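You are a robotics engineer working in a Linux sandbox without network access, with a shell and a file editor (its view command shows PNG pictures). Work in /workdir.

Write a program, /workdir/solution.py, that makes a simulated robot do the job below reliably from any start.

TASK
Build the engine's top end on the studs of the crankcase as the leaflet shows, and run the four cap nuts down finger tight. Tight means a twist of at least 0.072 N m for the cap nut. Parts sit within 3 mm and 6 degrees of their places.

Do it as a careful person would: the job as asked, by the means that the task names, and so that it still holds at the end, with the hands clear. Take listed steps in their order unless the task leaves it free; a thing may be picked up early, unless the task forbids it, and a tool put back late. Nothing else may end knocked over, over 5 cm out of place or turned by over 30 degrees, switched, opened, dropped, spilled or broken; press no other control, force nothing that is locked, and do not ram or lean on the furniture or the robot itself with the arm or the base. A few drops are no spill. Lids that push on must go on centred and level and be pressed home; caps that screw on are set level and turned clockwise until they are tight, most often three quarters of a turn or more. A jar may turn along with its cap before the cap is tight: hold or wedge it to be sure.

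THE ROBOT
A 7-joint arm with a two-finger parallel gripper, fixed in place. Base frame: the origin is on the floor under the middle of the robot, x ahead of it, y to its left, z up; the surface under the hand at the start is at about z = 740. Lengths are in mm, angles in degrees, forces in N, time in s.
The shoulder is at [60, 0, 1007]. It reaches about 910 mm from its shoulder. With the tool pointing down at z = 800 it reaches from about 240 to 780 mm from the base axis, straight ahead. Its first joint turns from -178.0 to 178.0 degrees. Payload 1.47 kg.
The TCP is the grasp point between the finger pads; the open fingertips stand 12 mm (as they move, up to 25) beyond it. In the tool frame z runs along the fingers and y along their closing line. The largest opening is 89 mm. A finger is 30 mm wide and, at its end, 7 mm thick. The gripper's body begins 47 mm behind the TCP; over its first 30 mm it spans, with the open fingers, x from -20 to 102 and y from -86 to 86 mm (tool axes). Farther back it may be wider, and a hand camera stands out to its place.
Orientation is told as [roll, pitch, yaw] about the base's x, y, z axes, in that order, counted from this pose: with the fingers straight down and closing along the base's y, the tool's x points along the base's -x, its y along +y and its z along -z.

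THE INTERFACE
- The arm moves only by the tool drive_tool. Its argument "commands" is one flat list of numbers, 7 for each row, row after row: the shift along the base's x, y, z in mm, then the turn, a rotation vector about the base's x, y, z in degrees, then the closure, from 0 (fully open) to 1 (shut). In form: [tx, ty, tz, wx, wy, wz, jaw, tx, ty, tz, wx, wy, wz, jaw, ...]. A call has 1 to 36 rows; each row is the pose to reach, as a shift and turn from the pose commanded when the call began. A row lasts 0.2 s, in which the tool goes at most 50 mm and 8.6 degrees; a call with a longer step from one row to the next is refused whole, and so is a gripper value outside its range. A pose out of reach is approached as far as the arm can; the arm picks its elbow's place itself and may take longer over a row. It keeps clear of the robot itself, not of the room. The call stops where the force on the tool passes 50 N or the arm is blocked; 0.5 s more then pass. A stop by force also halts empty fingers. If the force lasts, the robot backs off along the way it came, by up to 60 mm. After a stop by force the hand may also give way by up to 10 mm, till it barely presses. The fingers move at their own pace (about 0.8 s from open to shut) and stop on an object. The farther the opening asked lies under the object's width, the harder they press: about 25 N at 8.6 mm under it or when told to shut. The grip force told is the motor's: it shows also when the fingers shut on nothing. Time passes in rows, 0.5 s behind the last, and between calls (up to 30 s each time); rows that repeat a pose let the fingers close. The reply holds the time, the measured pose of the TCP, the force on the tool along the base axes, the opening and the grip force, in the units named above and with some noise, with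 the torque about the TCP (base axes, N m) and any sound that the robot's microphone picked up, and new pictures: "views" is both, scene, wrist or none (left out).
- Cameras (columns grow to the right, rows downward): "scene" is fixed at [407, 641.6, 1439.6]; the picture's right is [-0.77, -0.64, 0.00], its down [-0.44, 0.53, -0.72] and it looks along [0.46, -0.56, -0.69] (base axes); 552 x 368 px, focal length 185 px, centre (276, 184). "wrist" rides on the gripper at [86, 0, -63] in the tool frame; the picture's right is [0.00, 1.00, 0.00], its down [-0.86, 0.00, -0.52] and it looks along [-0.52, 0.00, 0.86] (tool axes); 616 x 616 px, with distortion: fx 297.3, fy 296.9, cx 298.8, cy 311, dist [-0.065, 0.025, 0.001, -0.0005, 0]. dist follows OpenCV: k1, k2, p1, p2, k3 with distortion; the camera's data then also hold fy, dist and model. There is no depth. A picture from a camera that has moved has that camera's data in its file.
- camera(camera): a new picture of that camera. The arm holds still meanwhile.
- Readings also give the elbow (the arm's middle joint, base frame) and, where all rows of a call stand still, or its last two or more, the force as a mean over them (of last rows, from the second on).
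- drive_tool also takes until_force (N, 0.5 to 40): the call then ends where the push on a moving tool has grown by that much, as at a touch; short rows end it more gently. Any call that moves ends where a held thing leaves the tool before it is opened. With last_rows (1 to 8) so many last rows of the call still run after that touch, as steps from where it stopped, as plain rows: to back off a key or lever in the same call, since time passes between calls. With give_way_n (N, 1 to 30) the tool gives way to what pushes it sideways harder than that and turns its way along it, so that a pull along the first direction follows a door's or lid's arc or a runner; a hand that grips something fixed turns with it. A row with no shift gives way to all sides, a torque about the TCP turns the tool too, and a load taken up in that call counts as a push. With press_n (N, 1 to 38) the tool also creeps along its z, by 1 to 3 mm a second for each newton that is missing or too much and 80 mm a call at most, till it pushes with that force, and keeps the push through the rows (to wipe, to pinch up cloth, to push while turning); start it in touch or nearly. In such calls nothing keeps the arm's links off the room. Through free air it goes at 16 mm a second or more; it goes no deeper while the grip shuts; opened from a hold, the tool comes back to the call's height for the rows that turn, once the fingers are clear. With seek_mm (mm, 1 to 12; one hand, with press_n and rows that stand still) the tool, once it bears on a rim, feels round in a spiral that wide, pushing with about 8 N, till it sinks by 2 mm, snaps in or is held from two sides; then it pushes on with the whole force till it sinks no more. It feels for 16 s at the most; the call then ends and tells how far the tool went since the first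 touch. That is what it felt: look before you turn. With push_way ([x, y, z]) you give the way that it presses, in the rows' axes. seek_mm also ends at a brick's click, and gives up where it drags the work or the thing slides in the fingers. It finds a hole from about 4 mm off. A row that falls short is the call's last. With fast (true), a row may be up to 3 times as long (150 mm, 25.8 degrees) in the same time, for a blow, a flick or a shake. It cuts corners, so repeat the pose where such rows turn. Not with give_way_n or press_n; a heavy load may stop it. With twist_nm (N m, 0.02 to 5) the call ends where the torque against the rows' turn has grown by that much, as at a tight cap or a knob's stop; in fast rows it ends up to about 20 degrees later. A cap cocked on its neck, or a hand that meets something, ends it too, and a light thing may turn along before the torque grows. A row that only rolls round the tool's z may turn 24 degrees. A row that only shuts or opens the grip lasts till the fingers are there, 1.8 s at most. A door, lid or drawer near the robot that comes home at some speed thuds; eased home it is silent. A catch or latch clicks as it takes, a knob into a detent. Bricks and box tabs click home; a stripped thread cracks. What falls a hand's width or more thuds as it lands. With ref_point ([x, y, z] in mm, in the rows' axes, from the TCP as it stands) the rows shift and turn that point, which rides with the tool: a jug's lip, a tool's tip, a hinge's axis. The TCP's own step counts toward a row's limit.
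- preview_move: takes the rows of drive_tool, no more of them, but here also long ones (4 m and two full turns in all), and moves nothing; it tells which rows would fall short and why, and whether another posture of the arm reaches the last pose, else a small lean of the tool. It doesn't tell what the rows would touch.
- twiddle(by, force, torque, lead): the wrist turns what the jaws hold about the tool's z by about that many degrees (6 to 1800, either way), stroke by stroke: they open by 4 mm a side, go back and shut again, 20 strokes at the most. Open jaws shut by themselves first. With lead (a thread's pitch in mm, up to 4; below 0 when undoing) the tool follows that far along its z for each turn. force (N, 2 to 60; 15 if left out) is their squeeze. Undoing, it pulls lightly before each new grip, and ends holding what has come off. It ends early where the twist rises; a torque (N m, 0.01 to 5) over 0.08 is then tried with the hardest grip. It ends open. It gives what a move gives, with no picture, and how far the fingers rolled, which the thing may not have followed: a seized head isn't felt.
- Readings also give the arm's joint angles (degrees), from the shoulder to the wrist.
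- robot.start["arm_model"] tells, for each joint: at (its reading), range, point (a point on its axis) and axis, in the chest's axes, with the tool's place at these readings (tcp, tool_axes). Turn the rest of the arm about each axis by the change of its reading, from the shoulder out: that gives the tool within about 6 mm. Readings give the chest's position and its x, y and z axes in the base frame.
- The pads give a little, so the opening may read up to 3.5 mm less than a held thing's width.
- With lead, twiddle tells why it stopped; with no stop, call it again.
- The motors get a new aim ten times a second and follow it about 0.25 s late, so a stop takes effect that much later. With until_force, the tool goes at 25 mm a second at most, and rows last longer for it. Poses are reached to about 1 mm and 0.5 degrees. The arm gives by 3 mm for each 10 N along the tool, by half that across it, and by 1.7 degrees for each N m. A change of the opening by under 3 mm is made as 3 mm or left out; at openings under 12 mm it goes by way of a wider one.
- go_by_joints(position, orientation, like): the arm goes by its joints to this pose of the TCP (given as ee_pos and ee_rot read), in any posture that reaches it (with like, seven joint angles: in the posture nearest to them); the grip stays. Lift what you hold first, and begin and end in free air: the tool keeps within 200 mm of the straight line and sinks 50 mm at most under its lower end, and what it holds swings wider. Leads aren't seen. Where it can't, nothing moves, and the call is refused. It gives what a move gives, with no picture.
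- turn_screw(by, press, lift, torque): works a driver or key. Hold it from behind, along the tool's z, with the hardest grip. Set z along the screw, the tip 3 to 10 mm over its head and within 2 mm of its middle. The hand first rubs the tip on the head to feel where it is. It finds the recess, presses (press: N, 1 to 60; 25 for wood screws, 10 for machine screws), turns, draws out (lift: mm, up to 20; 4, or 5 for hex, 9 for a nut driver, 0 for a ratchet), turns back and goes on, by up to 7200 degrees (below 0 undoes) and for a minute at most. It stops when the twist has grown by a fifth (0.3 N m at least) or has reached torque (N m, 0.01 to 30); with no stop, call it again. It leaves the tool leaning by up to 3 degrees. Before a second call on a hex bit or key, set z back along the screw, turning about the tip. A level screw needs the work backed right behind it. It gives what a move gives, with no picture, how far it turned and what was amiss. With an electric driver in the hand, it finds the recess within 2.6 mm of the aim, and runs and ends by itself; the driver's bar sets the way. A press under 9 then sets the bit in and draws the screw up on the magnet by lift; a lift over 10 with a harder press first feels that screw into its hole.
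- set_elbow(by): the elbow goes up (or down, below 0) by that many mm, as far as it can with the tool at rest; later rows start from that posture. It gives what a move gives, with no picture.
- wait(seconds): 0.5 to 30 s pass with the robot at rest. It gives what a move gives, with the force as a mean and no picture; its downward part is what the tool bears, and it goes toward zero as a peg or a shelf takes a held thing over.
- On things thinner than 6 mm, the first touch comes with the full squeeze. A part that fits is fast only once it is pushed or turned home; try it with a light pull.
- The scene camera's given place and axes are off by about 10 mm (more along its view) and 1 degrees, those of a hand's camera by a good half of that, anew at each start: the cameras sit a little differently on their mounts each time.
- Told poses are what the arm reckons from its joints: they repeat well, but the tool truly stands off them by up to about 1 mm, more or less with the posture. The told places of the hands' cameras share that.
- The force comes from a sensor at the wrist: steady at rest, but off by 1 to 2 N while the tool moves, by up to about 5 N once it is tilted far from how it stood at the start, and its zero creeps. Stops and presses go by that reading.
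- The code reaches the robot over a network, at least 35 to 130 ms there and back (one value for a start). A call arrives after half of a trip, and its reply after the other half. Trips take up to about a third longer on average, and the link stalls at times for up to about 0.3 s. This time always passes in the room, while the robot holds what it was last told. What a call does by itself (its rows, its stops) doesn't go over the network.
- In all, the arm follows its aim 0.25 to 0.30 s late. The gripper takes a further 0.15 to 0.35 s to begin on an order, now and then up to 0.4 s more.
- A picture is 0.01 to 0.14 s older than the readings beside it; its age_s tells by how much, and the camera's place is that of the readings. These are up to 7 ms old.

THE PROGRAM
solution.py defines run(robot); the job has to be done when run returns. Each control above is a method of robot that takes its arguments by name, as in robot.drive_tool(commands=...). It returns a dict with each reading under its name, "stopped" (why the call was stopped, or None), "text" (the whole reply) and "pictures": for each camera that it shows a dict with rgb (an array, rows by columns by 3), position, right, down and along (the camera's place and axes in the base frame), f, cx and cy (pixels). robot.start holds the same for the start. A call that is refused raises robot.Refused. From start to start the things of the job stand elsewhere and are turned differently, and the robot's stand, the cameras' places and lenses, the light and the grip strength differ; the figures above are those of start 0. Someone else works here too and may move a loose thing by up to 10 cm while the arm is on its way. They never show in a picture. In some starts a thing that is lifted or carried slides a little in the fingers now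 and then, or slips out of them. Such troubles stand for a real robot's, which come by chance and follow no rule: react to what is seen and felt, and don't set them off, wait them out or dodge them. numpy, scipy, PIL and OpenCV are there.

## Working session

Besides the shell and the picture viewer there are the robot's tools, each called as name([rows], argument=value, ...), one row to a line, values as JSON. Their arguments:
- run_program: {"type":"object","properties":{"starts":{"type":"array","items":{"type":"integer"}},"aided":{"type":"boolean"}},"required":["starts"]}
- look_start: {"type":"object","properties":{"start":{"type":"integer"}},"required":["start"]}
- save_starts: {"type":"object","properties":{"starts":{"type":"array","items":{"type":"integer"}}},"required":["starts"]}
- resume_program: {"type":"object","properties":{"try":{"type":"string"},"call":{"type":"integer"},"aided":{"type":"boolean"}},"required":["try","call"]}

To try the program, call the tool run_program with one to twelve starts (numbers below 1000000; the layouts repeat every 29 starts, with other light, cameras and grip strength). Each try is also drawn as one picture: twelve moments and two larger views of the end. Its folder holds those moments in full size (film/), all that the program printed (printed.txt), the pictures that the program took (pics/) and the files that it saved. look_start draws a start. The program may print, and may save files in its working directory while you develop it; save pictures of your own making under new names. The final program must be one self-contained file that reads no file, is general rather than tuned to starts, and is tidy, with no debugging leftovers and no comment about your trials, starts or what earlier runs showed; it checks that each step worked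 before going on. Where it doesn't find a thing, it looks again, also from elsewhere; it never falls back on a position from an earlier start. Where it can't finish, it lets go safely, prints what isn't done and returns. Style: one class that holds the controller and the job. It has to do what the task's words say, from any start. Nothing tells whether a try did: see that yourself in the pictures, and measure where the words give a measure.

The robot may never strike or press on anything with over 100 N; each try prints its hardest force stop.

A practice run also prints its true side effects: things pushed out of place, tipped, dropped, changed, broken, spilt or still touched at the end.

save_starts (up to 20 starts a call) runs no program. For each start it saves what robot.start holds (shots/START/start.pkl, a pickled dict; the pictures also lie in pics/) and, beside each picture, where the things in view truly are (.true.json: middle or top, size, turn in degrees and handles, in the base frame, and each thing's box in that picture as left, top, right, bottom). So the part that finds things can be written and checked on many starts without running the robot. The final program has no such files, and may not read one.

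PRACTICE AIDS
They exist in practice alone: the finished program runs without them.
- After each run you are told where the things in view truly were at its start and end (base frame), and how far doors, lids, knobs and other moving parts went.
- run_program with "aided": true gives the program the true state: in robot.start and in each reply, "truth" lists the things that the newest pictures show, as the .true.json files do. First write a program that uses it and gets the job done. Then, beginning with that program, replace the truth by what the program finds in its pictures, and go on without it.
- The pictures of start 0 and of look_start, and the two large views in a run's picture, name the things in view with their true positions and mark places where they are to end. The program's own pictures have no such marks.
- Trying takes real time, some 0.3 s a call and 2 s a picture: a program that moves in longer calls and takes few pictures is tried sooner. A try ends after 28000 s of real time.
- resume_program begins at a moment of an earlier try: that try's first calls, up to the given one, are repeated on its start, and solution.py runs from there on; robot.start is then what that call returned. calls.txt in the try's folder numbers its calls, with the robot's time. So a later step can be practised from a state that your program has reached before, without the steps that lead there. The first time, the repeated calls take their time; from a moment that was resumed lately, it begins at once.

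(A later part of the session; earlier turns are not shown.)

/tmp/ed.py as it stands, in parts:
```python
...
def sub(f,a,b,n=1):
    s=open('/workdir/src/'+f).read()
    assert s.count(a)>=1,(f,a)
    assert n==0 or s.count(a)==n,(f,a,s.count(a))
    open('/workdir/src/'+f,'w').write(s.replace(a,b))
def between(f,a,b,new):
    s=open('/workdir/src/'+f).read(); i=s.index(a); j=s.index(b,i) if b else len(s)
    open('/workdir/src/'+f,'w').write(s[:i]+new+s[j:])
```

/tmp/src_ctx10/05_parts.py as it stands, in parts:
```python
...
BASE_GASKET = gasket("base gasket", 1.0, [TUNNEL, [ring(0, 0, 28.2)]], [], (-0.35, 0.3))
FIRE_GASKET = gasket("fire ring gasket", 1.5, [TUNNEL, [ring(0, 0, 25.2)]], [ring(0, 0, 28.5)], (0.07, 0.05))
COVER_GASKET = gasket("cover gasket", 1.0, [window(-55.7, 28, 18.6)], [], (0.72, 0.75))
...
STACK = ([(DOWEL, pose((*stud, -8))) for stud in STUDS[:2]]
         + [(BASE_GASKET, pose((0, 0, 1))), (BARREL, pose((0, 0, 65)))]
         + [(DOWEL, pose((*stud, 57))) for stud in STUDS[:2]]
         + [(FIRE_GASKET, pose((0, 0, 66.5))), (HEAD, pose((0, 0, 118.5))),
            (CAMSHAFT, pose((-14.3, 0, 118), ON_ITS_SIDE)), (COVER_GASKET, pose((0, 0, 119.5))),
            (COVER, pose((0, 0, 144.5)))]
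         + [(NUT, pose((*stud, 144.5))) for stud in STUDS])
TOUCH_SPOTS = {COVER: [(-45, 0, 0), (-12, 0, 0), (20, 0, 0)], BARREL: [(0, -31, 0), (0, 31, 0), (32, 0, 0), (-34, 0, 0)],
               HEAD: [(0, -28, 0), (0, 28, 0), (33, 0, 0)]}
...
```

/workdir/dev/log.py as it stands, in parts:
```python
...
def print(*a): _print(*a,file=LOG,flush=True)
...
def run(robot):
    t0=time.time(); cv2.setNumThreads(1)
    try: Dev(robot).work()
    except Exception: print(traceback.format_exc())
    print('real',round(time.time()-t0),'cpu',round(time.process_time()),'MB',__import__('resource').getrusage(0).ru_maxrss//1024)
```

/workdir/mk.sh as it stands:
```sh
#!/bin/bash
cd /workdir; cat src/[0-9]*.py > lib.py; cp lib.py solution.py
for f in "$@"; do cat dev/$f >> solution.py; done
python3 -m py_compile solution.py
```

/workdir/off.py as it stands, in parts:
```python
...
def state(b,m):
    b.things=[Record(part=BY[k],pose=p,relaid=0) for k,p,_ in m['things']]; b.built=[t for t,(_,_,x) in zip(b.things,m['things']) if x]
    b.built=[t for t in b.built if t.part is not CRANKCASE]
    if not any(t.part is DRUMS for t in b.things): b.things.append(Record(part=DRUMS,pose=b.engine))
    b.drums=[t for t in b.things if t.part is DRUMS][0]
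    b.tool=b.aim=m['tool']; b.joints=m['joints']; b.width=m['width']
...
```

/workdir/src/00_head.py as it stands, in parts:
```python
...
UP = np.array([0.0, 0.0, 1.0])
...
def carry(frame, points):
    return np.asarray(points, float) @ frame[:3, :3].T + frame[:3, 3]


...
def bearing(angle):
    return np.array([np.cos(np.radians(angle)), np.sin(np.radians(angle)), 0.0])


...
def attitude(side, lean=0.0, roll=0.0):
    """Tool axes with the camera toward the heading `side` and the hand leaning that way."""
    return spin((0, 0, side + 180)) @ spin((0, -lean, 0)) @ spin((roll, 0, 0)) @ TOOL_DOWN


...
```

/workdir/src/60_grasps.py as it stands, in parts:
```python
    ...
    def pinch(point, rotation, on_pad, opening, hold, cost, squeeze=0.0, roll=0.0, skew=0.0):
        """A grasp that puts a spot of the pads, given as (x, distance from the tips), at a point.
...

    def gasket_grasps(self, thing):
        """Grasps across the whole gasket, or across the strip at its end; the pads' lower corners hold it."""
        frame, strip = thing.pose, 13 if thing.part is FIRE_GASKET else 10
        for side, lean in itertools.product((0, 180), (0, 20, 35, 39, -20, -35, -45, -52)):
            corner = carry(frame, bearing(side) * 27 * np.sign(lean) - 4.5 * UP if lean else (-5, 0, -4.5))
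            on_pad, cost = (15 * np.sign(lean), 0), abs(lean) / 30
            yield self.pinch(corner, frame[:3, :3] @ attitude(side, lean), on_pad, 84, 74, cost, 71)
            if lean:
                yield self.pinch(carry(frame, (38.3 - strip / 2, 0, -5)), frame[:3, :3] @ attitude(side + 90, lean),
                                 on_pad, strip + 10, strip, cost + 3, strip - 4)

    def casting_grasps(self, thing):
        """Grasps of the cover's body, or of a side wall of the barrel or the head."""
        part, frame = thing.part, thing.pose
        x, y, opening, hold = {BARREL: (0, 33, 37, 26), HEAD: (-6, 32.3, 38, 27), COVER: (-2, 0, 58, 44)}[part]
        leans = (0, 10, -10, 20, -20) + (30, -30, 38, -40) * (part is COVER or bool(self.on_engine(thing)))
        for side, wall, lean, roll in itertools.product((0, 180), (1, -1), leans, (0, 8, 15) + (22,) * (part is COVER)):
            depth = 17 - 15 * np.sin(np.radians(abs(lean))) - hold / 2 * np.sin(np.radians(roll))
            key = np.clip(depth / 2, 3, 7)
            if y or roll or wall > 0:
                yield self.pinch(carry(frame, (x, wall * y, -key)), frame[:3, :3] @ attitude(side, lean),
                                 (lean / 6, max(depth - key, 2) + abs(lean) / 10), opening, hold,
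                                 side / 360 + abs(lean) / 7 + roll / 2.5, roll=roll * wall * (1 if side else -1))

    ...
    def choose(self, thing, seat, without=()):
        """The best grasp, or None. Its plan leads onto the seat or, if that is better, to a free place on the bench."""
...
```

```bash
cd /workdir && cat > /tmp/e2.py <<'EOF'
import sys
sys.path.insert(0,'/tmp')
from ed import *
between('60_grasps.py','''    def gasket_grasps(self''','''    def casting_grasps(self''','''    def gasket_grasps(self, thing):
        """Grasps across the whole gasket, or across a strip of its rim; the pads' lower corners hold it."""
        frame, (end, flank) = thing.pose, STRIPS[thing.part]
        strips = ((0, 38.3, end, 10, 3), (90, 37.1, flank, 10, 14), (270, 37.1, flank, 10, 14), (180, 63.1, 7.4, 6, 18))
        for side, lean, depth in itertools.product((0, 180), (0, 20, 35, 39, -20, -35, -45, -52), (4.5, 2.5)):
            on_pad, cost = (15 * np.sign(lean), 0), abs(lean) / 30 + 6 * (4.5 - depth)
            usual = round(bearing(side)[0] * 27 * np.sign(lean)) or -5
            for x in sorted({usual, -27, -13, 0, 13, 27}):
                yield self.pinch(carry(frame, (x, 0, -depth)), frame[:3, :3] @ attitude(side, lean), on_pad, 84, 74,
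                                 cost + 10 * (x != usual), 71)
            for way, rim, strip, play, extra in strips if lean else ():
                yield self.pinch(carry(frame, (rim - strip / 2) * bearing(way) - (depth + 0.5) * UP),
                                 frame[:3, :3] @ attitude(side + way + 90, lean), on_pad, strip + play, strip,
                                 cost + extra, strip - 4)

''')
sub('05_parts.py','''TOUCH_SPOTS = {''','''STRIPS = {BASE_GASKET: (10, 9), FIRE_GASKET: (13, 12), COVER_GASKET: (10, 18.5)}
TOUCH_SPOTS = {''')
EOF
python3 /tmp/e2.py && ./mk.sh log.py && cat > /tmp/g2.py <<'EOF'
import sys; sys.path.insert(0,'/workdir')
from off import *
b=run('044_start125')
ms=[m for m in b.M if m['n'] in (627,629)]
state(b,ms[-1])
g=[t for t in b.things if t.part is COVER_GASKET][0]
t0=time.time(); c=b.choose(g,b.engine@STACK[9][1]); print(time.time()-t0)
print(c and (c.cost,c.seats,c.opening,c.grip))
EOF
python3 /tmp/g2.py; . ./par.sh; par /tmp/feas.py
```

```text
0.28982114791870117
(np.float64(23.33357967601839), True, 28.5, array([[-0.82,  0.  , -0.57, 12.13],
       [ 0.  ,  1.  , -0.  , 27.85],
       [ 0.57, -0.  , -0.82, 20.87],
       [ 0.  ,  0.  ,  0.  ,  1.  ]]))
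 0 r465| ct30/9.7P0 || dl0/6.0 dl0/5.9 bt35/3.5 bl0/3.7 dl0/1.1 dl-12/1.5 ft35/3.4 hd0/0.6 ct-0/1.6 ct-0/1.8 cr0/0.6 ct0/0.0 ct0/0.0 ct0/7.4P0 ct0/0.0 ct12/8.0P0 ct0/0.0 60s 
 1 r493| ct4/23.0P0 dl12/12.7P0 || dl30/4.3 dl-40/4.2 bt35/3.6 bl0/3.5 dl0/0.7 dl0/1.1 ft-45/3.4 hd0/0.4 ct0/0.6 ct-0/1.8 cr10/1.8 ct0/0.0 ct0/0.0 ct0/10.4P0 ct0/0.0 ct0/16.2P120 ct15/17.8P20 ct0/0.2 67s 
 2 r524| dl12/10.0P0 || dl36/4.1 dl-40/4.3 bt35/3.5 bl0/3.7 dl0/0.7 dl0/1.1 ft-0/8.5 hd-0/0.6 ct0/0.5 ct-35/10.7 cr-0/0.6 ct0/0.0 ct0/8.2P0 ct0/0.0 ct12/8.4P0 ct0/0.0 ct-24/10.2P0 ct0/0.0 57s 
 3 r493| || dl30/4.2 dl30/4.4 ct0/7.0P0 bt35/3.5 bl0/3.7 dl0/1.1 dl12/2.0 ct0/7.0P0 ct0/7.0P0 ft-0/8.4 hd0/0.5 ct0/1.8 ct-0/1.9 cr0/0.5 ct0/0.1 ct0/0.1 ct0/0.1 ct12/8.0P0 ct0/0.1 40s 
 4 r473| || dl0/5.9 dl0/6.0 ct15/12.1P bt39/4.0 bl-1/3.7 dl0/0.7 dl0/1.1 ft-44/3.5 hd-0/0.5 ct0/1.0 ct-0/2.0 cr-0/0.5 ct12/8.8P0 ct0/0.1 ct15/14.5P20 ct0/0.0 ct25/14.6P10 ct0/0.1 ct0/15.6P20 ct0/0.0 66s 
 5 r580| || dl-40/4.4 dl-40/4.4 ct-0/9.0P bt-45/8.5 bl0/3.8 dl0/0.7 dl12/4.4 ct-24/9.0P0 ft-0/18.3 hd0/0.7 ct0/0.6 ct-45/9.8 cr0/0.7 ct0/0.2 ct0/0.1 ct-30/9.7P0 ct0/0.2 ct15/12.2P20 ct0/0.1 62s 
 6 r546| || dl24/4.8 dl30/4.8 bt35/3.7 bl0/3.4 dl0/0.8 dl0/1.1 ft39/3.1 hd0/1.1 ct9/6.0 ct0/1.7 cr15/8.3 ct0/0.0 ct-12/8.0P0 ct0/0.0 ct12/8.0P0 ct0/0.0 ct-25/14.3P20 ct0/0.0 65s 
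 7 r432| || dl36/4.2 dl-40/4.2 bt35/3.6 bl-0/3.7 dl0/0.7 dl12/1.7 ct0/7.0P0 ft35/3.4 hd0/0.5 ct0/1.1 ct-0/1.8 cr0/0.9 ct0/0.1 ct12/8.0P0 ct0/0.1 ct12/8.0P0 ct0/0.1 ct0/10.4P0 ct0/0.0 71s 
 8 r472| || dl0/5.9 dl0/6.0 bt35/3.6 bl0/3.6 dl0/0.7 dl0/0.7 ct0/7.0P0 ft-44/3.5 hd-0/0.5 ct-15r6/2.9 ct0/1.9 cr0/0.5 ct0/0.2 ct12/8.0P0 ct0/0.1 ct0/12.3P30 ct0/0.0 ct0/12.3P30 ct0/0.2 55s 
10 r487| || dl30/4.2 dl30/4.6 bt-45/7.7 bl0/3.6 dl0/0.7 dl0/0.7 ft0/8.6 hd0/0.4 ct0/3.6 ct0/7.0P0 ct0/1.9 cr0/0.4 ct0/0.1 ct0/0.5 ct0/9.0P0 ct0/0.1 ct12/13.2P0 ct0/0.1 45s 
12 r565| [DRAG cover [147.9 175.3  25.3] by [-79.5 -42.3   0. ] lean -45 roll 0 3s] || dl0/6.0 dl30/4.7 bt35/3.7 bl0/3.4 dl24/5.7 dl-60/10.2 ft-45/3.3 hd-0/0.3 ct0r-7/3.4 ct0/1.7 cr10r-8/4.9 ct0/1.2 ct12/8.0P0 ct0/0.0 ct0/8.2P0 ct0/0.1 ct35/25.0P10 ct0/0.0 62s 
14 r580| || dl-40/4.3 dl-40/4.8 bt-45/7.9 bl1/3.8 dl0/0.7 dl0/1.2 ft39/22.3 hd-0/0.7 ct0/0.6 ct-45/9.8 cr0/0.7 ct0/0.4 ct0/8.2P0 ct0/0.1 ct0/13.6P30 ct0/0.1 ct-55/13.8P10 ct0/0.1 39s 
16 r473| || dl-40/4.5 dl24/4.8 bt35/3.5 bl0/3.6 dl0/1.1 dl12/1.9 ft-45/3.4 hd-0/0.5 ct-15/5.5 ct-0/1.9 cr-0/0.5 ct0/0.0 ct0/0.2 ct0/0.0 ct-55r-6/30.3P30 ct0/0.0 34s 
17 r596| [DRAG cover [229.4 111.8  24.6] by [-55.4 -70.9   0. ] lean -0 roll -24 3s] || dl0/6.0 dl-40/4.1 ct0/7.0P0 bt35/3.7 bl-1/3.5 dl0/1.1 dl36/4.4 ft-45/3.3 hd0r8/3.5 ct0/1.0 ct0/7.0P0 ct0/1.8 cr-10/2.5 ct0/0.0 ct0/0.0 ct0/7.8P0 ct0/0.1 ct0/13.8P30 ct0/0.0 61s 
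18 r604| [ROLL] [ROLL] dl8r-10/18.0P0 || dl0/6.0 dl-40/4.6 bt35/3.7 bl-10/5.1 dl0/0.7 dl0/1.8 ct0/7.0P0 ft-45/3.3 hd-20/3.2 ct-30/7.2 ct-0/1.7 cr-20r8/6.4 ct0/0.0 ct0/0.0 ct0/0.0 ct0/2.6 71s 
19 r589| || dl0/6.0 dl0/5.9 bt-45/6.6 bl0/3.7 dl0/0.7 dl-30/3.1 ft-0/8.4 hd-0/0.6 ct16/6.9 ct-46/9.9 cr0/0.6 ct0/0.0 ct0/1.3 ct12/8.0P0 ct0/0.1 ct-24/9.0P0 ct0/0.1 56s 
```

```bash
cd /workdir && ./mk.sh log.py && rm -rf /tmp/src_ctx11a && cp -r src /tmp/src_ctx11a
```

```text
(no output)
```

run_program(starts=[20,21,22,23,24,25,26,27,28,156,158])

```text
start 20: the program ran to its end; ended at 2136 s after 873 calls; force stops 0; side effects: none; picture: runs/050_start20/film.png
truly, at the start (base frame, mm): new cylinder barrel middle [334.0, -115.0, 778.0], turned 35.0 degrees; new cylinder head middle [467.0, -22.0, 766.0], turned -90.0 degrees; finned cam cover middle [596.0, -127.0, 752.0], turned 167.0 degrees; base gasket middle [323.0, 451.0, 753.0], turned -90.0 degrees; fire ring gasket middle [435.0, 451.0, 753.0], turned -90.0 degrees; cover gasket middle [547.0, 451.0, 753.0], turned -90.0 degrees; hollow dowel middle [325.0, 359.0, 748.0], turned -62.0 degrees; hollow dowel middle [720.0, 327.0, 748.0], turned -23.0 degrees; hollow dowel middle [580.0, 333.0, 748.0], turned 47.0 degrees; hollow dowel middle [566.0, 76.0, 748.0], turned 0.0 degrees; new camshaft middle [299.0, 64.0, 767.0], turned -121.0 degrees; cap nut middle [494.0, 457.0, 746.0], turned 75.0 degrees; cap nut middle [596.0, 256.0, 748.0], turned -135.0 degrees; cap nut middle [486.0, 75.0, 748.0], turned 30.0 degrees; cap nut middle [598.0, 374.0, 748.0], turned 14.0 degrees; dowel block middle [319.0, 170.0, 749.0], turned -88.0 degrees
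truly, at the end (base frame, mm): new cylinder barrel middle [480.0, 208.0, 867.0], turned -90.0 degrees; new cylinder head middle [481.0, 208.0, 933.0], turned -90.0 degrees; finned cam cover middle [480.0, 212.0, 972.0], turned -90.0 degrees; cover gasket middle [481.0, 212.0, 959.0], turned -90.0 degrees; cap nut middle [507.0, 228.0, 993.0], turned -142.0 degrees; cap nut middle [453.0, 172.0, 993.0], turned 96.0 degrees; cap nut middle [507.0, 172.0, 993.0], turned 164.0 degrees; cap nut middle [453.0, 228.0, 993.0], turned -141.0 degrees; dowel block middle [319.0, 170.0, 749.0], turned -88.0 degrees; gasket rest middle [435.0, 450.0, 746.0], turned -90.0 degrees; top end leaflet middle [774.0, -32.0, 873.0], turned -88.0 degrees
truly, parts that move: brown mailer left inner wall turns from 90 (shut) to 0 (open) degrees: 0 at the start, 0 to 0 on the way, 0 at the end; brown mailer left wall top turns from 90 (shut) to 0 (open) degrees: 0 at the start, 0 to 0 on the way, 0 at the end; brown mailer left outer wall turns from 90 (shut) to 0 (open) degrees: -0 at the start, -0 to -0 on the way, -0 at the end; brown mailer left front ear turns from 90 (shut) to 0 (open) degrees: -0 at the start, -0 to -0 on the way, -0 at the end; brown mailer left back ear turns from 90 (shut) to 0 (open) degrees: 0 at the start, 0 to 0 on the way, 0 at the end; brown mailer left lid wing turns from 90 (shut) to 0 (open) degrees: 0 at the start, 0 to 0 on the way, 0 at the end

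start 21: the program ran to its end; ended at 3497 s after 1878 calls; force stops 0; side effects: none; picture: runs/050_start21/film.png
truly, at the start (base frame, mm): new cylinder barrel middle [572.0, 34.0, 778.0], turned 162.0 degrees; new cylinder head middle [722.0, 206.0, 766.0], turned 25.0 degrees; finned cam cover middle [563.0, 462.0, 752.0], turned 49.0 degrees; base gasket middle [236.0, 451.0, 753.0], turned -46.0 degrees; fire ring gasket middle [316.0, 529.0, 753.0], turned -46.0 degrees; cover gasket middle [396.0, 607.0, 753.0], turned -46.0 degrees; hollow dowel middle [311.0, 205.0, 748.0], turned 77.0 degrees; hollow dowel middle [494.0, 497.0, 748.0], turned 79.0 degrees; hollow dowel middle [508.0, 135.0, 748.0], turned 8.0 degrees; new camshaft middle [488.0, 214.0, 768.0], turned 67.0 degrees; cap nut middle [353.0, 454.0, 748.0], turned 83.0 degrees; cap nut middle [322.0, 592.0, 748.0], turned 149.0 degrees; cap nut middle [121.0, 450.0, 748.0], turned -20.0 degrees; cap nut middle [407.0, 583.0, 748.0], turned 91.0 degrees; gasket rest middle [316.0, 529.0, 746.0], turned -46.0 degrees
truly, at the end (base frame, mm): new cylinder barrel middle [476.0, 345.0, 867.0], turned -45.0 degrees; new cylinder head middle [476.0, 346.0, 933.0], turned -45.0 degrees; finned cam cover middle [563.0, 462.0, 752.0], turned 49.0 degrees; cover gasket middle [315.0, 528.0, 753.0], turned -46.0 degrees; new camshaft middle [482.0, 337.0, 967.0], turned 133.0 degrees; cap nut middle [353.0, 454.0, 748.0], turned 83.0 degrees; cap nut middle [322.0, 592.0, 748.0], turned 149.0 degrees; cap nut middle [121.0, 450.0, 748.0], turned -20.0 degrees; cap nut middle [407.0, 583.0, 748.0], turned 91.0 degrees; gasket rest middle [316.0, 529.0, 746.0], turned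 -46.0 degrees; dowel block middle [371.0, 246.0, 749.0], turned -44.0 degrees
truly, parts that move: brown mailer left inner wall turns from 90 (shut) to 0 (open) degrees: 0 at the start, 0 to 0 on the way, 0 at the end; brown mailer left wall top turns from 90 (shut) to 0 (open) degrees: 0 at the start, 0 to 0 on the way, 0 at the end; brown mailer left lid wing turns from 90 (shut) to 0 (open) degrees: 0 at the start, 0 to 0 on the way, 0 at the end; brown mailer left back ear turns from 90 (shut) to 0 (open) degrees: 0 at the start, 0 to 0 on the way, 0 at the end; brown mailer left outer wall turns from 90 (shut) to 0 (open) degrees: -0 at the start, -0 to -0 on the way, -0 at the end; brown mailer left front ear turns from 90 (shut) to 0 (open) degrees: -0 at the start, -0 to -0 on the way, -0 at the end

start 22: the program ran to its end; ended at 2559 s after 1058 calls; force stops 0; side effects: none; picture: runs/050_start22/film.png
truly, at the start (base frame, mm): new cylinder barrel middle [414.0, 235.0, 778.0], turned -47.0 degrees; new cylinder head middle [556.0, 255.0, 766.0], turned -49.0 degrees; finned cam cover middle [664.0, 358.0, 752.0], turned -161.0 degrees; base gasket middle [45.0, 552.0, 753.0], turned -44.0 degrees; fire ring gasket middle [123.0, 633.0, 753.0], turned -44.0 degrees; cover gasket middle [200.0, 714.0, 753.0], turned -44.0 degrees; hollow dowel middle [374.0, 610.0, 748.0], turned -103.0 degrees; hollow dowel middle [305.0, 773.0, 748.0], turned -125.0 degrees; hollow dowel middle [466.0, 587.0, 748.0], turned 165.0 degrees; hollow dowel middle [344.0, 201.0, 748.0], turned 43.0 degrees; new camshaft middle [272.0, 317.0, 764.0], turned -123.0 degrees; cap nut middle [62.0, 655.0, 760.0], turned -140.0 degrees
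truly, at the end (base frame, mm): new cylinder barrel middle [334.0, 487.0, 867.0], turned -45.0 degrees; new cylinder head middle [334.0, 487.0, 933.0], turned -45.0 degrees; finned cam cover middle [330.0, 490.0, 972.0], turned -45.0 degrees; cover gasket middle [332.0, 490.0, 959.0], turned -45.0 degrees; cap nut middle [339.0, 520.0, 993.0], turned -97.0 degrees; cap nut middle [378.0, 480.0, 993.0], turned 85.0 degrees; cap nut middle [301.0, 482.0, 993.0], turned -46.0 degrees; cap nut middle [340.0, 442.0, 993.0], turned 7.0 degrees; dowel block middle [222.0, 392.0, 749.0], turned -43.0 degrees; gasket rest middle [123.0, 633.0, 746.0], turned -44.0 degrees; top end leaflet middle [715.0, 578.0, 873.0], turned -44.0 degrees
truly, parts that move: brown mailer left inner wall turns from 90 (shut) to 0 (open) degrees: 0 at the start, 0 to 0 on the way, 0 at the end; brown mailer left wall top turns from 90 (shut) to 0 (open) degrees: 0 at the start, 0 to 0 on the way, 0 at the end; brown mailer left front ear turns from 90 (shut) to 0 (open) degrees: -0 at the start, -0 to -0 on the way, -0 at the end; brown mailer left outer wall turns from 90 (shut) to 0 (open) degrees: -0 at the start, -0 to -0 on the way, -0 at the end; brown mailer left back ear turns from 90 (shut) to 0 (open) degrees: 0 at the start, 0 to 0 on the way, 0 at the end; brown mailer left lid wing turns from 90 (shut) to 0 (open) degrees: 0 at the start, 0 to 0 on the way, 0 at the end

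start 23: the program ran to its end; ended at 2345 s after 978 calls; force stops 0; side effects: none; picture: runs/050_start23/film.png
truly, at the start (base frame, mm): new cylinder barrel middle [327.0, -196.0, 778.0], turned 60.0 degrees; new cylinder head middle [455.0, -269.0, 766.0], turned -34.0 degrees; finned cam cover middle [602.0, -326.0, 752.0], turned 179.0 degrees; base gasket middle [707.0, 140.0, 753.0], turned -131.0 degrees; fire ring gasket middle [791.0, 66.0, 753.0], turned -131.0 degrees; cover gasket middle [875.0, -8.0, 753.0], turned -131.0 degrees; hollow dowel middle [690.0, -265.0, 748.0], turned 112.0 degrees; hollow dowel middle [672.0, 14.0, 748.0], turned 163.0 degrees; hollow dowel middle [404.0, -138.0, 748.0], turned 177.0 degrees; hollow dowel middle [629.0, 153.0, 748.0], turned -28.0 degrees; new camshaft middle [744.0, -72.0, 759.0], turned -169.0 degrees; cap nut middle [871.0, -15.0, 748.0], turned -53.0 degrees; cap nut middle [756.0, 117.0, 748.0], turned 162.0 degrees; cap nut middle [771.0, 207.0, 746.0], turned 104.0 degrees; cap nut middle [507.0, -104.0, 748.0], turned 89.0 degrees
truly, at the end (base frame, mm): new cylinder barrel middle [627.0, -122.0, 867.0], turned -135.0 degrees; new cylinder head middle [628.0, -121.0, 933.0], turned -135.0 degrees; finned cam cover middle [631.0, -119.0, 972.0], turned -135.0 degrees; cap nut middle [623.0, -89.0, 993.0], turned 124.0 degrees; cap nut middle [622.0, -166.0, 993.0], turned -7.0 degrees; cap nut middle [661.0, -127.0, 993.0], turned -59.0 degrees; dowel block middle [521.0, -16.0, 749.0], turned -135.0 degrees; gasket rest middle [791.0, 66.0, 746.0], turned -131.0 degrees; top end leaflet middle [760.0, -438.0, 873.0], turned -131.0 degrees
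truly, parts that move: brown mailer left inner wall turns from 90 (shut) to 0 (open) degrees: 0 at the start, 0 to 0 on the way, 0 at the end; brown mailer left wall top turns from 90 (shut) to 0 (open) degrees: 0 at the start, 0 to 0 on the way, 0 at the end; brown mailer left front ear turns from 90 (shut) to 0 (open) degrees: -0 at the start, -0 to -0 on the way, -0 at the end; brown mailer left outer wall turns from 90 (shut) to 0 (open) degrees: -0 at the start, -0 to -0 on the way, -0 at the end; brown mailer left back ear turns from 90 (shut) to 0 (open) degrees: 0 at the start, 0 to 0 on the way, 0 at the end; brown mailer left lid wing turns from 90 (shut) to 0 (open) degrees: 0 at the start, 0 to 0 on the way, 0 at the end

start 24: the program ran to its end; ended at 2133 s after 897 calls; force stops 0; side effects: none; picture: runs/050_start24/film.png
truly, at the start (base frame, mm): new cylinder barrel middle [378.0, -113.0, 778.0], turned -145.0 degrees; new cylinder head middle [517.0, -72.0, 766.0], turned -90.0 degrees; finned cam cover middle [662.0, -11.0, 752.0], turned -31.0 degrees; base gasket middle [396.0, 413.0, 753.0], turned -90.0 degrees; fire ring gasket middle [508.0, 413.0, 753.0], turned -90.0 degrees; cover gasket middle [620.0, 413.0, 753.0], turned -90.0 degrees; hollow dowel middle [691.0, 116.0, 748.0], turned -163.0 degrees; hollow dowel middle [317.0, 247.0, 748.0], turned -38.0 degrees; hollow dowel middle [317.0, 35.0, 748.0], turned -10.0 degrees; new camshaft middle [342.0, 110.0, 761.0], turned 179.0 degrees; cap nut middle [504.0, 441.0, 762.0], turned 9.0 degrees; cap nut middle [649.0, 421.0, 762.0], turned 90.0 degrees; cap nut middle [578.0, 313.0, 748.0], turned -158.0 degrees; cap nut middle [339.0, 492.0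, 748.0], turned 127.0 degrees; gasket rest middle [508.0, 413.0, 746.0], turned -90.0 degrees; dowel block middle [392.0, 153.0, 749.0], turned -92.0 degrees
truly, at the end (base frame, mm): new cylinder barrel middle [530.0, 158.0, 867.0], turned -90.0 degrees; new cylinder head middle [530.0, 158.0, 933.0], turned -90.0 degrees; finned cam cover middle [531.0, 163.0, 972.0], turned -90.0 degrees; cap nut middle [557.0, 122.0, 993.0], turned 177.0 degrees; cap nut middle [503.0, 178.0, 993.0], turned -31.0 degrees; cap nut middle [557.0, 178.0, 993.0], turned 84.0 degrees; cap nut middle [503.0, 122.0, 993.0], turned 114.0 degrees; dowel block middle [392.0, 153.0, 749.0], turned -92.0 degrees; gasket rest middle [508.0, 413.0, 746.0], turned -90.0 degrees; top end leaflet middle [859.0, -51.0, 873.0], turned -85.0 degrees
truly, parts that move: brown mailer left inner wall turns from 90 (shut) to 0 (open) degrees: 0 at the start, 0 to 0 on the way, 0 at the end; brown mailer left outer wall turns from 90 (shut) to 0 (open) degrees: -0 at the start, -0 to -0 on the way, -0 at the end; brown mailer left front ear turns from 90 (shut) to 0 (open) degrees: -0 at the start, -0 to -0 on the way, -0 at the end; brown mailer left wall top turns from 90 (shut) to 0 (open) degrees: 0 at the start, 0 to 0 on the way, 0 at the end

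start 25: the program ran to its end; ended at 2215 s after 938 calls; force stops 0; side effects: none; picture: runs/050_start25/film.png
truly, at the start (base frame, mm): new cylinder barrel middle [435.0, -129.0, 778.0], turned 117.0 degrees; new cylinder head middle [602.0, -134.0, 766.0], turned 4.0 degrees; finned cam cover middle [646.0, 5.0, 752.0], turned 162.0 degrees; base gasket middle [373.0, 400.0, 753.0], turned -90.0 degrees; fire ring gasket middle [485.0, 400.0, 753.0], turned -90.0 degrees; cover gasket middle [597.0, 400.0, 753.0], turned -90.0 degrees; hollow dowel middle [476.0, 303.0, 748.0], turned 128.0 degrees; hollow dowel middle [304.0, 429.0, 748.0], turned -173.0 degrees; hollow dowel middle [614.0, 279.0, 748.0], turned -114.0 degrees; hollow dowel middle [316.0, 149.0, 748.0], turned -13.0 degrees; new camshaft middle [451.0, -14.0, 761.0], turned -150.0 degrees; cap nut middle [397.0, 486.0, 748.0], turned -61.0 degrees; cap nut middle [512.0, 40.0, 748.0], turned 89.0 degrees; cap nut middle [367.0, 321.0, 746.0], turned 180.0 degrees; cap nut middle [403.0, 358.0, 762.0], turned 91.0 degrees; gasket rest middle [485.0, 400.0, 746.0], turned -90.0 degrees
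truly, at the end (base frame, mm): new cylinder barrel middle [530.0, 158.0, 867.0], turned -90.0 degrees; new cylinder head middle [530.0, 158.0, 933.0], turned -90.0 degrees; finned cam cover middle [530.0, 162.0, 972.0], turned -91.0 degrees; cover gasket middle [530.0, 163.0, 959.0], turned -90.0 degrees; cap nut middle [503.0, 178.0, 993.0], turned -156.0 degrees; cap nut middle [503.0, 122.0, 993.0], turned 161.0 degrees; cap nut middle [557.0, 178.0, 993.0], turned -36.0 degrees; cap nut middle [557.0, 122.0, 993.0], turned -96.0 degrees; dowel block middle [398.0, 104.0, 749.0], turned -87.0 degrees; gasket rest middle [485.0, 400.0, 746.0], turned -90.0 degrees; top end leaflet middle [858.0, -1.0, 873.0], turned -84.0 degrees
truly, parts that move: brown mailer left inner wall turns from 90 (shut) to 0 (open) degrees: 0 at the start, 0 to 0 on the way, 0 at the end; brown mailer left wall top turns from 90 (shut) to 0 (open) degrees: 0 at the start, 0 to 0 on the way, 0 at the end; brown mailer left outer wall turns from 90 (shut) to 0 (open) degrees: -0 at the start, -0 to -0 on the way, -0 at the end; brown mailer left lid wing turns from 90 (shut) to 0 (open) degrees: 0 at the start, 0 to 0 on the way, 0 at the end; brown mailer left back ear turns from 90 (shut) to 0 (open) degrees: 0 at the start, 0 to 0 on the way, 0 at the end

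start 26: the program ran to its end; ended at 4607 s after 1880 calls; force stops 0; side effects: none; picture: runs/050_start26/film.png
truly, at the start (base frame, mm): new cylinder barrel middle [582.0, 46.0, 778.0], turned 144.0 degrees; new cylinder head middle [608.0, 200.0, 766.0], turned 133.0 degrees; finned cam cover middle [784.0, 229.0, 752.0], turned 14.0 degrees; base gasket middle [239.0, 478.0, 753.0], turned -46.0 degrees; fire ring gasket middle [319.0, 556.0, 753.0], turned -46.0 degrees; cover gasket middle [399.0, 634.0, 753.0], turned -46.0 degrees; hollow dowel middle [201.0, 377.0, 748.0], turned -30.0 degrees; hollow dowel middle [530.0, 497.0, 748.0], turned 23.0 degrees; new camshaft middle [414.0, 446.0, 755.0], turned 34.0 degrees; cap nut middle [549.0, 142.0, 748.0], turned -164.0 degrees; cap nut middle [303.0, 555.0, 762.0], turned 45.0 degrees; cap nut middle [425.0, 275.0, 746.0], turned -48.0 degrees; cap nut middle [466.0, 226.0, 746.0], turned -122.0 degrees; gasket rest middle [320.0, 556.0, 746.0], turned -46.0 degrees; dowel block middle [370.0, 238.0, 749.0], turned -45.0 degrees
truly, at the end (base frame, mm): new cylinder barrel middle [476.0, 345.0, 867.0], turned -45.0 degrees; new cylinder head middle [475.0, 345.0, 933.0], turned -45.0 degrees; finned cam cover middle [472.0, 348.0, 972.0], turned -44.0 degrees; cover gasket middle [472.0, 348.0, 959.0], turned -45.0 degrees; cap nut middle [442.0, 340.0, 993.0], turned -134.0 degrees; cap nut middle [520.0, 339.0, 993.0], turned -104.0 degrees; cap nut middle [435.0, 265.0, 746.0], turned 108.0 degrees; cap nut middle [482.0, 301.0, 993.0], turned -77.0 degrees; dowel block middle [365.0, 234.0, 749.0], turned -46.0 degrees; gasket rest middle [320.0, 556.0, 746.0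], turned -46.0 degrees; spark plug box middle [700.0, -42.0, 750.0], turned 39.0 degrees
truly, parts that move: brown mailer left inner wall turns from 90 (shut) to 0 (open) degrees: 0 at the start, 0 to 0 on the way, 0 at the end; brown mailer left wall top turns from 90 (shut) to 0 (open) degrees: 0 at the start, 0 to 0 on the way, 0 at the end; brown mailer left outer wall turns from 90 (shut) to 0 (open) degrees: -0 at the start, -0 to -0 on the way, -0 at the end; brown mailer left front ear turns from 90 (shut) to 0 (open) degrees: -0 at the start, -0 to -0 on the way, -0 at the end; brown mailer left back ear turns from 90 (shut) to 0 (open) degrees: 0 at the start, 0 to 0 on the way, 0 at the end; brown mailer left lid wing turns from 90 (shut) to 0 (open) degrees: 0 at the start, 0 to 0 on the way, 0 at the end

start 27: the program ran to its end; ended at 3217 s after 1356 calls; force stops 0; side effects: none; picture: runs/050_start27/film.png
truly, at the start (base frame, mm): new cylinder barrel middle [357.0, 39.0, 778.0], turned -88.0 degrees; new cylinder head middle [483.0, 76.0, 766.0], turned -91.0 degrees; finned cam cover middle [606.0, 98.0, 752.0], turned -19.0 degrees; base gasket middle [371.0, 540.0, 753.0], turned -85.0 degrees; fire ring gasket middle [484.0, 553.0, 753.0], turned -87.0 degrees; cover gasket middle [594.0, 560.0, 753.0], turned -85.0 degrees; hollow dowel middle [278.0, 136.0, 748.0], turned 100.0 degrees; hollow dowel middle [310.0, 119.0, 748.0], turned 11.0 degrees; hollow dowel middle [619.0, 182.0, 748.0], turned -17.0 degrees; new camshaft middle [416.0, 489.0, 763.0], turned -5.0 degrees; cap nut middle [535.0, 537.0, 746.0], turned -84.0 degrees; cap nut middle [551.0, 607.0, 751.0], turned -147.0 degrees; cap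 nut middle [257.0, 238.0, 748.0], turned 93.0 degrees; cap nut middle [425.0, 592.0, 750.0], turned -17.0 degrees; dowel block middle [330.0, 307.0, 749.0], turned -90.0 degrees
truly, at the end (base frame, mm): new cylinder barrel middle [480.0, 308.0, 867.0], turned -90.0 degrees; new cylinder head middle [480.0, 309.0, 933.0], turned -90.0 degrees; finned cam cover middle [480.0, 313.0, 972.0], turned -90.0 degrees; cap nut middle [453.0, 272.0, 993.0], turned 43.0 degrees; cap nut middle [555.0, 607.0, 751.0], turned -123.0 degrees; cap nut middle [507.0, 272.0, 993.0], turned 109.0 degrees; cap nut middle [453.0, 328.0, 993.0], turned 171.0 degrees; spark plug box middle [365.0, -125.0, 750.0], turned -6.0 degrees; piston ring box middle [480.0, -125.0, 748.0], turned -86.0 degrees; dowel block middle [330.0, 307.0, 749.0], turned -90.0 degrees; brown mailer left inner wall middle [403.0, -228.0, 741.0], turned to 0.0 degrees (shut 90.0, open 0.0); chain link box middle [575.0, -125.0, 748.0], turned -96.0 degrees; brown mailer left wall top middle [403.0, -263.0, 741.0], turned to 0.0 degrees (shut 90.0, open 0.0); brown mailer left front ear middle [318.0, -309.0, 741.0], turned to -0.0 degrees (shut 90.0, open 0.0); brown mailer left outer wall middle [403.0, -297.0, 741.0], turned to -0.0 degrees (shut 90.0, open 0.0)
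truly, parts that move: brown mailer left inner wall turns from 90 (shut) to 0 (open) degrees: 0 at the start, 0 to 0 on the way, 0 at the end; brown mailer left wall top turns from 90 (shut) to 0 (open) degrees: 0 at the start, 0 to 0 on the way, 0 at the end; brown mailer left outer wall turns from 90 (shut) to 0 (open) degrees: -0 at the start, -0 to -0 on the way, -0 at the end; brown mailer left lid wing turns from 90 (shut) to 0 (open) degrees: 0 at the start, 0 to 0 on the way, 0 at the end; brown mailer left front ear turns from 90 (shut) to 0 (open) degrees: -0 at the start, -0 to -0 on the way, -0 at the end; brown mailer left back ear turns from 90 (shut) to 0 (open) degrees: 0 at the start, 0 to 0 on the way, 0 at the end

start 28: the program ran to its end; ended at 2599 s after 1086 calls; force stops 0; side effects: none; picture: runs/050_start28/film.png
truly, at the start (base frame, mm): new cylinder barrel middle [319.0, 42.0, 778.0], turned -100.0 degrees; new cylinder head middle [452.0, -11.0, 766.0], turned 177.0 degrees; finned cam cover middle [597.0, 121.0, 752.0], turned 155.0 degrees; base gasket middle [343.0, 558.0, 753.0], turned -92.0 degrees; fire ring gasket middle [455.0, 555.0, 753.0], turned -92.0 degrees; cover gasket middle [567.0, 552.0, 753.0], turned -92.0 degrees; hollow dowel middle [263.0, 267.0, 748.0], turned 29.0 degrees; hollow dowel middle [479.0, 456.0, 748.0], turned -84.0 degrees; hollow dowel middle [400.0, 459.0, 748.0], turned 104.0 degrees; new camshaft middle [424.0, 187.0, 759.0], turned -118.0 degrees; cap nut middle [571.0, 459.0, 746.0], turned -171.0 degrees; cap nut middle [264.0, 554.0, 748.0], turned 10.0 degrees; cap nut middle [512.0, 588.0, 748.0], turned -32.0 degrees; dowel block middle [330.0,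 307.0, 749.0], turned -90.0 degrees
truly, at the end (base frame, mm): new cylinder barrel middle [480.0, 307.0, 867.0], turned -90.0 degrees; new cylinder head middle [480.0, 308.0, 933.0], turned -90.0 degrees; finned cam cover middle [480.0, 312.0, 972.0], turned -90.0 degrees; cover gasket middle [480.0, 312.0, 959.0], turned -90.0 degrees; cap nut middle [507.0, 328.0, 993.0], turned -143.0 degrees; cap nut middle [507.0, 272.0, 993.0], turned -172.0 degrees; cap nut middle [453.0, 328.0, 993.0], turned -58.0 degrees; cap nut middle [453.0, 272.0, 993.0], turned 11.0 degrees; dowel block middle [330.0, 307.0, 749.0], turned -90.0 degrees; gasket rest middle [455.0, 555.0, 746.0], turned -92.0 degrees; top end leaflet middle [795.0, 111.0, 873.0], turned -93.0 degrees
truly, parts that move: brown mailer left inner wall turns from 90 (shut) to 0 (open) degrees: 0 at the start, 0 to 0 on the way, 0 at the end; brown mailer left wall top turns from 90 (shut) to 0 (open) degrees: 0 at the start, 0 to 0 on the way, 0 at the end; brown mailer left lid wing turns from 90 (shut) to 0 (open) degrees: 0 at the start, 0 to 0 on the way, 0 at the end; brown mailer left front ear turns from 90 (shut) to 0 (open) degrees: -0 at the start, -0 to -0 on the way, -0 at the end; brown mailer left outer wall turns from 90 (shut) to 0 (open) degrees: -0 at the start, -0 to -0 on the way, -0 at the end; brown mailer left back ear turns from 90 (shut) to 0 (open) degrees: 0 at the start, 0 to 0 on the way, 0 at the end

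start 156: the program ran to its end; ended at 1720 s after 830 calls; force stops 0; side effects: none; picture: runs/050_start156/film.png
truly, at the start (base frame, mm): new cylinder barrel middle [43.0, -480.0, 778.0], turned -139.0 degrees; new cylinder head middle [212.0, -445.0, 766.0], turned -16.0 degrees; finned cam cover middle [322.0, -563.0, 752.0], turned -39.0 degrees; base gasket middle [399.0, -56.0, 753.0], turned -131.0 degrees; fire ring gasket middle [484.0, -128.0, 753.0], turned -131.0 degrees; cover gasket middle [569.0, -201.0, 753.0], turned -131.0 degrees; hollow dowel middle [515.0, -467.0, 748.0], turned -127.0 degrees; hollow dowel middle [549.0, -416.0, 748.0], turned 78.0 degrees; hollow dowel middle [442.0, -427.0, 748.0], turned 131.0 degrees; new camshaft middle [486.0, -271.0, 755.0], turned -141.0 degrees; cap nut middle [399.0, -47.0, 748.0], turned -100.0 degrees; cap nut middle [555.0, -181.0, 762.0], turned 134.0 degrees; cap nut middle [244.0, -303.0, 748.0], turned -138.0 degrees; cap nut middle [511.0, -92.0, 762.0], turned 95.0 degrees
truly, at the end (base frame, mm): new cylinder barrel middle [345.0, -334.0, 867.0], turned -135.0 degrees; new cylinder head middle [345.0, -333.0, 933.0], turned -135.0 degrees; finned cam cover middle [322.0, -563.0, 752.0], turned -39.0 degrees; cover gasket middle [570.0, -201.0, 753.0], turned -130.0 degrees; new camshaft middle [350.0, -328.0, 958.0], turned -135.0 degrees; cap nut middle [399.0, -47.0, 748.0], turned -100.0 degrees; cap nut middle [244.0, -303.0, 748.0], turned -138.0 degrees; cap nut middle [12.0, -488.0, 748.0], turned -91.0 degrees; spark plug box middle [-43.0, -559.0, 750.0], turned -51.0 degrees; piston ring box middle [39.0, -640.0, 748.0], turned -131.0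 degrees; brown mailer left inner wall middle [-89.0, -658.0, 741.0], turned to 0.0 degrees (shut 90.0, open 0.0); chain link box middle [106.0, -707.0, 748.0], turned -141.0 degrees; brown mailer left wall top middle [-113.0, -682.0, 741.0], turned to 0.0 degrees (shut 90.0, open 0.0); brown mailer left outer wall middle [-138.0, -707.0, 741.0], turned to -0.0 degrees (shut 90.0, open 0.0); brown mailer left front ear middle [-205.0, -656.0, 741.0], turned to -0.0 degrees (shut 90.0, open 0.0); dowel block middle [238.0, -228.0, 749.0], turned -135.0 degrees
truly, parts that move: brown mailer left inner wall turns from 90 (shut) to 0 (open) degrees: 0 at the start, 0 to 0 on the way, 0 at the end; brown mailer left wall top turns from 90 (shut) to 0 (open) degrees: 0 at the start, 0 to 0 on the way, 0 at the end; brown mailer left outer wall turns from 90 (shut) to 0 (open) degrees: -0 at the start, -0 to -0 on the way, -0 at the end; brown mailer left front ear turns from 90 (shut) to 0 (open) degrees: -0 at the start, -0 to -0 on the way, -0 at the end; brown mailer left back ear turns from 90 (shut) to 0 (open) degrees: 0 at the start, 0 to 0 on the way, 0 at the end; brown mailer left lid wing turns from 90 (shut) to 0 (open) degrees: 0 at the start, 0 to 0 on the way, 0 at the end

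start 158: the program ran to its end; ended at 2637 s after 1075 calls; force stops 0; side effects: none; picture: runs/050_start158/film.png
truly, at the start (base frame, mm): new cylinder barrel middle [602.0, 189.0, 778.0], turned -61.0 degrees; new cylinder head middle [719.0, 284.0, 766.0], turned -49.0 degrees; finned cam cover middle [560.0, 452.0, 752.0], turned 122.0 degrees; base gasket middle [127.0, 488.0, 753.0], turned -45.0 degrees; fire ring gasket middle [206.0, 568.0, 753.0], turned -45.0 degrees; cover gasket middle [285.0, 647.0, 753.0], turned -45.0 degrees; hollow dowel middle [460.0, 556.0, 748.0], turned 72.0 degrees; hollow dowel middle [285.0, 496.0, 748.0], turned 33.0 degrees; hollow dowel middle [378.0, 583.0, 748.0], turned 96.0 degrees; hollow dowel middle [554.0, 319.0, 748.0], turned 60.0 degrees; new camshaft middle [216.0, 438.0, 761.0], turned -111.0 degrees; cap nut middle [337.0, 607.0, 755.0], turned -98.0 degrees; cap nut middle [330.0, 519.0, 748.0], turned -60.0 degrees; cap nut middle [346.0, 320.0, 760.0], turned 141.0 degrees; cap nut middle [551.0, 354.0, 746.0], turned -39.0 degrees
truly, at the end (base frame, mm): new cylinder barrel middle [404.0, 416.0, 867.0], turned -45.0 degrees; new cylinder head middle [404.0, 416.0, 933.0], turned -45.0 degrees; finned cam cover middle [401.0, 420.0, 972.0], turned -45.0 degrees; cap nut middle [411.0, 371.0, 993.0], turned 144.0 degrees; cap nut middle [371.0, 411.0, 993.0], turned 104.0 degrees; cap nut middle [449.0, 409.0, 993.0], turned 58.0 degrees; cap nut middle [409.0, 449.0, 993.0], turned -125.0 degrees; dowel block middle [299.0, 309.0, 749.0], turned -45.0 degrees; gasket rest middle [206.0, 567.0, 746.0], turned -45.0 degrees; top end leaflet middle [721.0, 536.0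, 873.0], turned -44.0 degrees
truly, parts that move: brown mailer left inner wall turns from 90 (shut) to 0 (open) degrees: 0 at the start, 0 to 0 on the way, 0 at the end; brown mailer left wall top turns from 90 (shut) to 0 (open) degrees: 0 at the start, 0 to 0 on the way, 0 at the end; brown mailer left outer wall turns from 90 (shut) to 0 (open) degrees: -0 at the start, -0 to -0 on the way, -0 at the end; brown mailer left back ear turns from 90 (shut) to 0 (open) degrees: 0 at the start, 0 to 0 on the way, 0 at the end; brown mailer left lid wing turns from 90 (shut) to 0 (open) degrees: 0 at the start, 0 to 0 on the way, 0 at the end; brown mailer left front ear turns from 90 (shut) to 0 (open) degrees: -0 at the start, -0 to -0 on the way, -0 at the end
```

```bash
cd /workdir; cat > sm.sh <<'EOF'
#!/bin/bash
for d in runs/$1*; do echo "$d: $(grep -v '^ *[0-9#]' $d/log.txt | cut -c1-70 | sed 's/; trying again//' | uniq -c | awk '{$1=$1};1' | tr '\n' '|')"; done
EOF
chmod +x sm.sh; ./sm.sh 050
```

```text
runs/050_start156: 1 the dowel has been moved|1 the head has stuck over its seat|1 the camshaft has been moved|1 the camshaft has stuck over its seat|12 the camshaft can't be got at|1 Stopped: the camshaft can't be got at. Not fitted: camshaft, cover gas|1 real 1340 cpu 185 MB 331|
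runs/050_start158: 1 the cover gasket can't be got at|1 the dowel has been moved|1 something is in the hand's way down|1 The top end is built and its four cap nuts are tight.|1 real 2143 cpu 203 MB 333|
runs/050_start20: 1 no dowel is in sight|1 the head has stuck over its seat|1 The top end is built and its four cap nuts are tight.|1 real 1856 cpu 112 MB 326|
runs/050_start21: 1 the barrel has been moved|3 the camshaft has been moved|8 the camshaft has stuck over its seat|2 something is in the fingers' way to the camshaft|14 the cover gasket does not go onto the studs|1 Stopped: the cover gasket does not go onto the studs. Not fitted: cove|1 real 2564 cpu 268 MB 333|
runs/050_start22: 2 the cap nut has been moved|1 the fire ring gasket has stuck over its seat|1 The top end is built and its four cap nuts are tight.|1 real 2179 cpu 208 MB 346|
runs/050_start23: 1 the cover has been moved|1 The top end is built and its four cap nuts are tight.|1 real 1946 cpu 125 MB 303|
runs/050_start24: 1 the base gasket has stuck over its seat|1 the fire ring gasket has stuck over its seat|1 The top end is built and its four cap nuts are tight.|1 real 1854 cpu 108 MB 302|
runs/050_start25: 1 the head has left the fingers|1 The top end is built and its four cap nuts are tight.|1 real 1915 cpu 119 MB 348|
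runs/050_start26: 9 the fingertips do not find the top of the cap nut|1 the dowel has been moved|1 the base gasket has stuck over its seat|10 the fingertips do not find the top of the cap nut|1 Stopped: the fingertips do not find the top of the cap nut. Not fitted|1 real 3324 cpu 477 MB 344|
runs/050_start27: 1 the cap nut can't be got at|1 the fingers did not get the cap nut|2 the cap nut can't be got at|1 the dowel is not where it was seen|14 the cap nut can't be got at|1 Stopped: the cap nut can't be got at. Not fitted: cap nut.|1 real 2355 cpu 285 MB 351|
runs/050_start28: 1 the base gasket has left the fingers|2 the cover has left the fingers|1 the cap nut has left the fingers|1 The top end is built and its four cap nuts are tight.|1 real 2118 cpu 169 MB 356|
```

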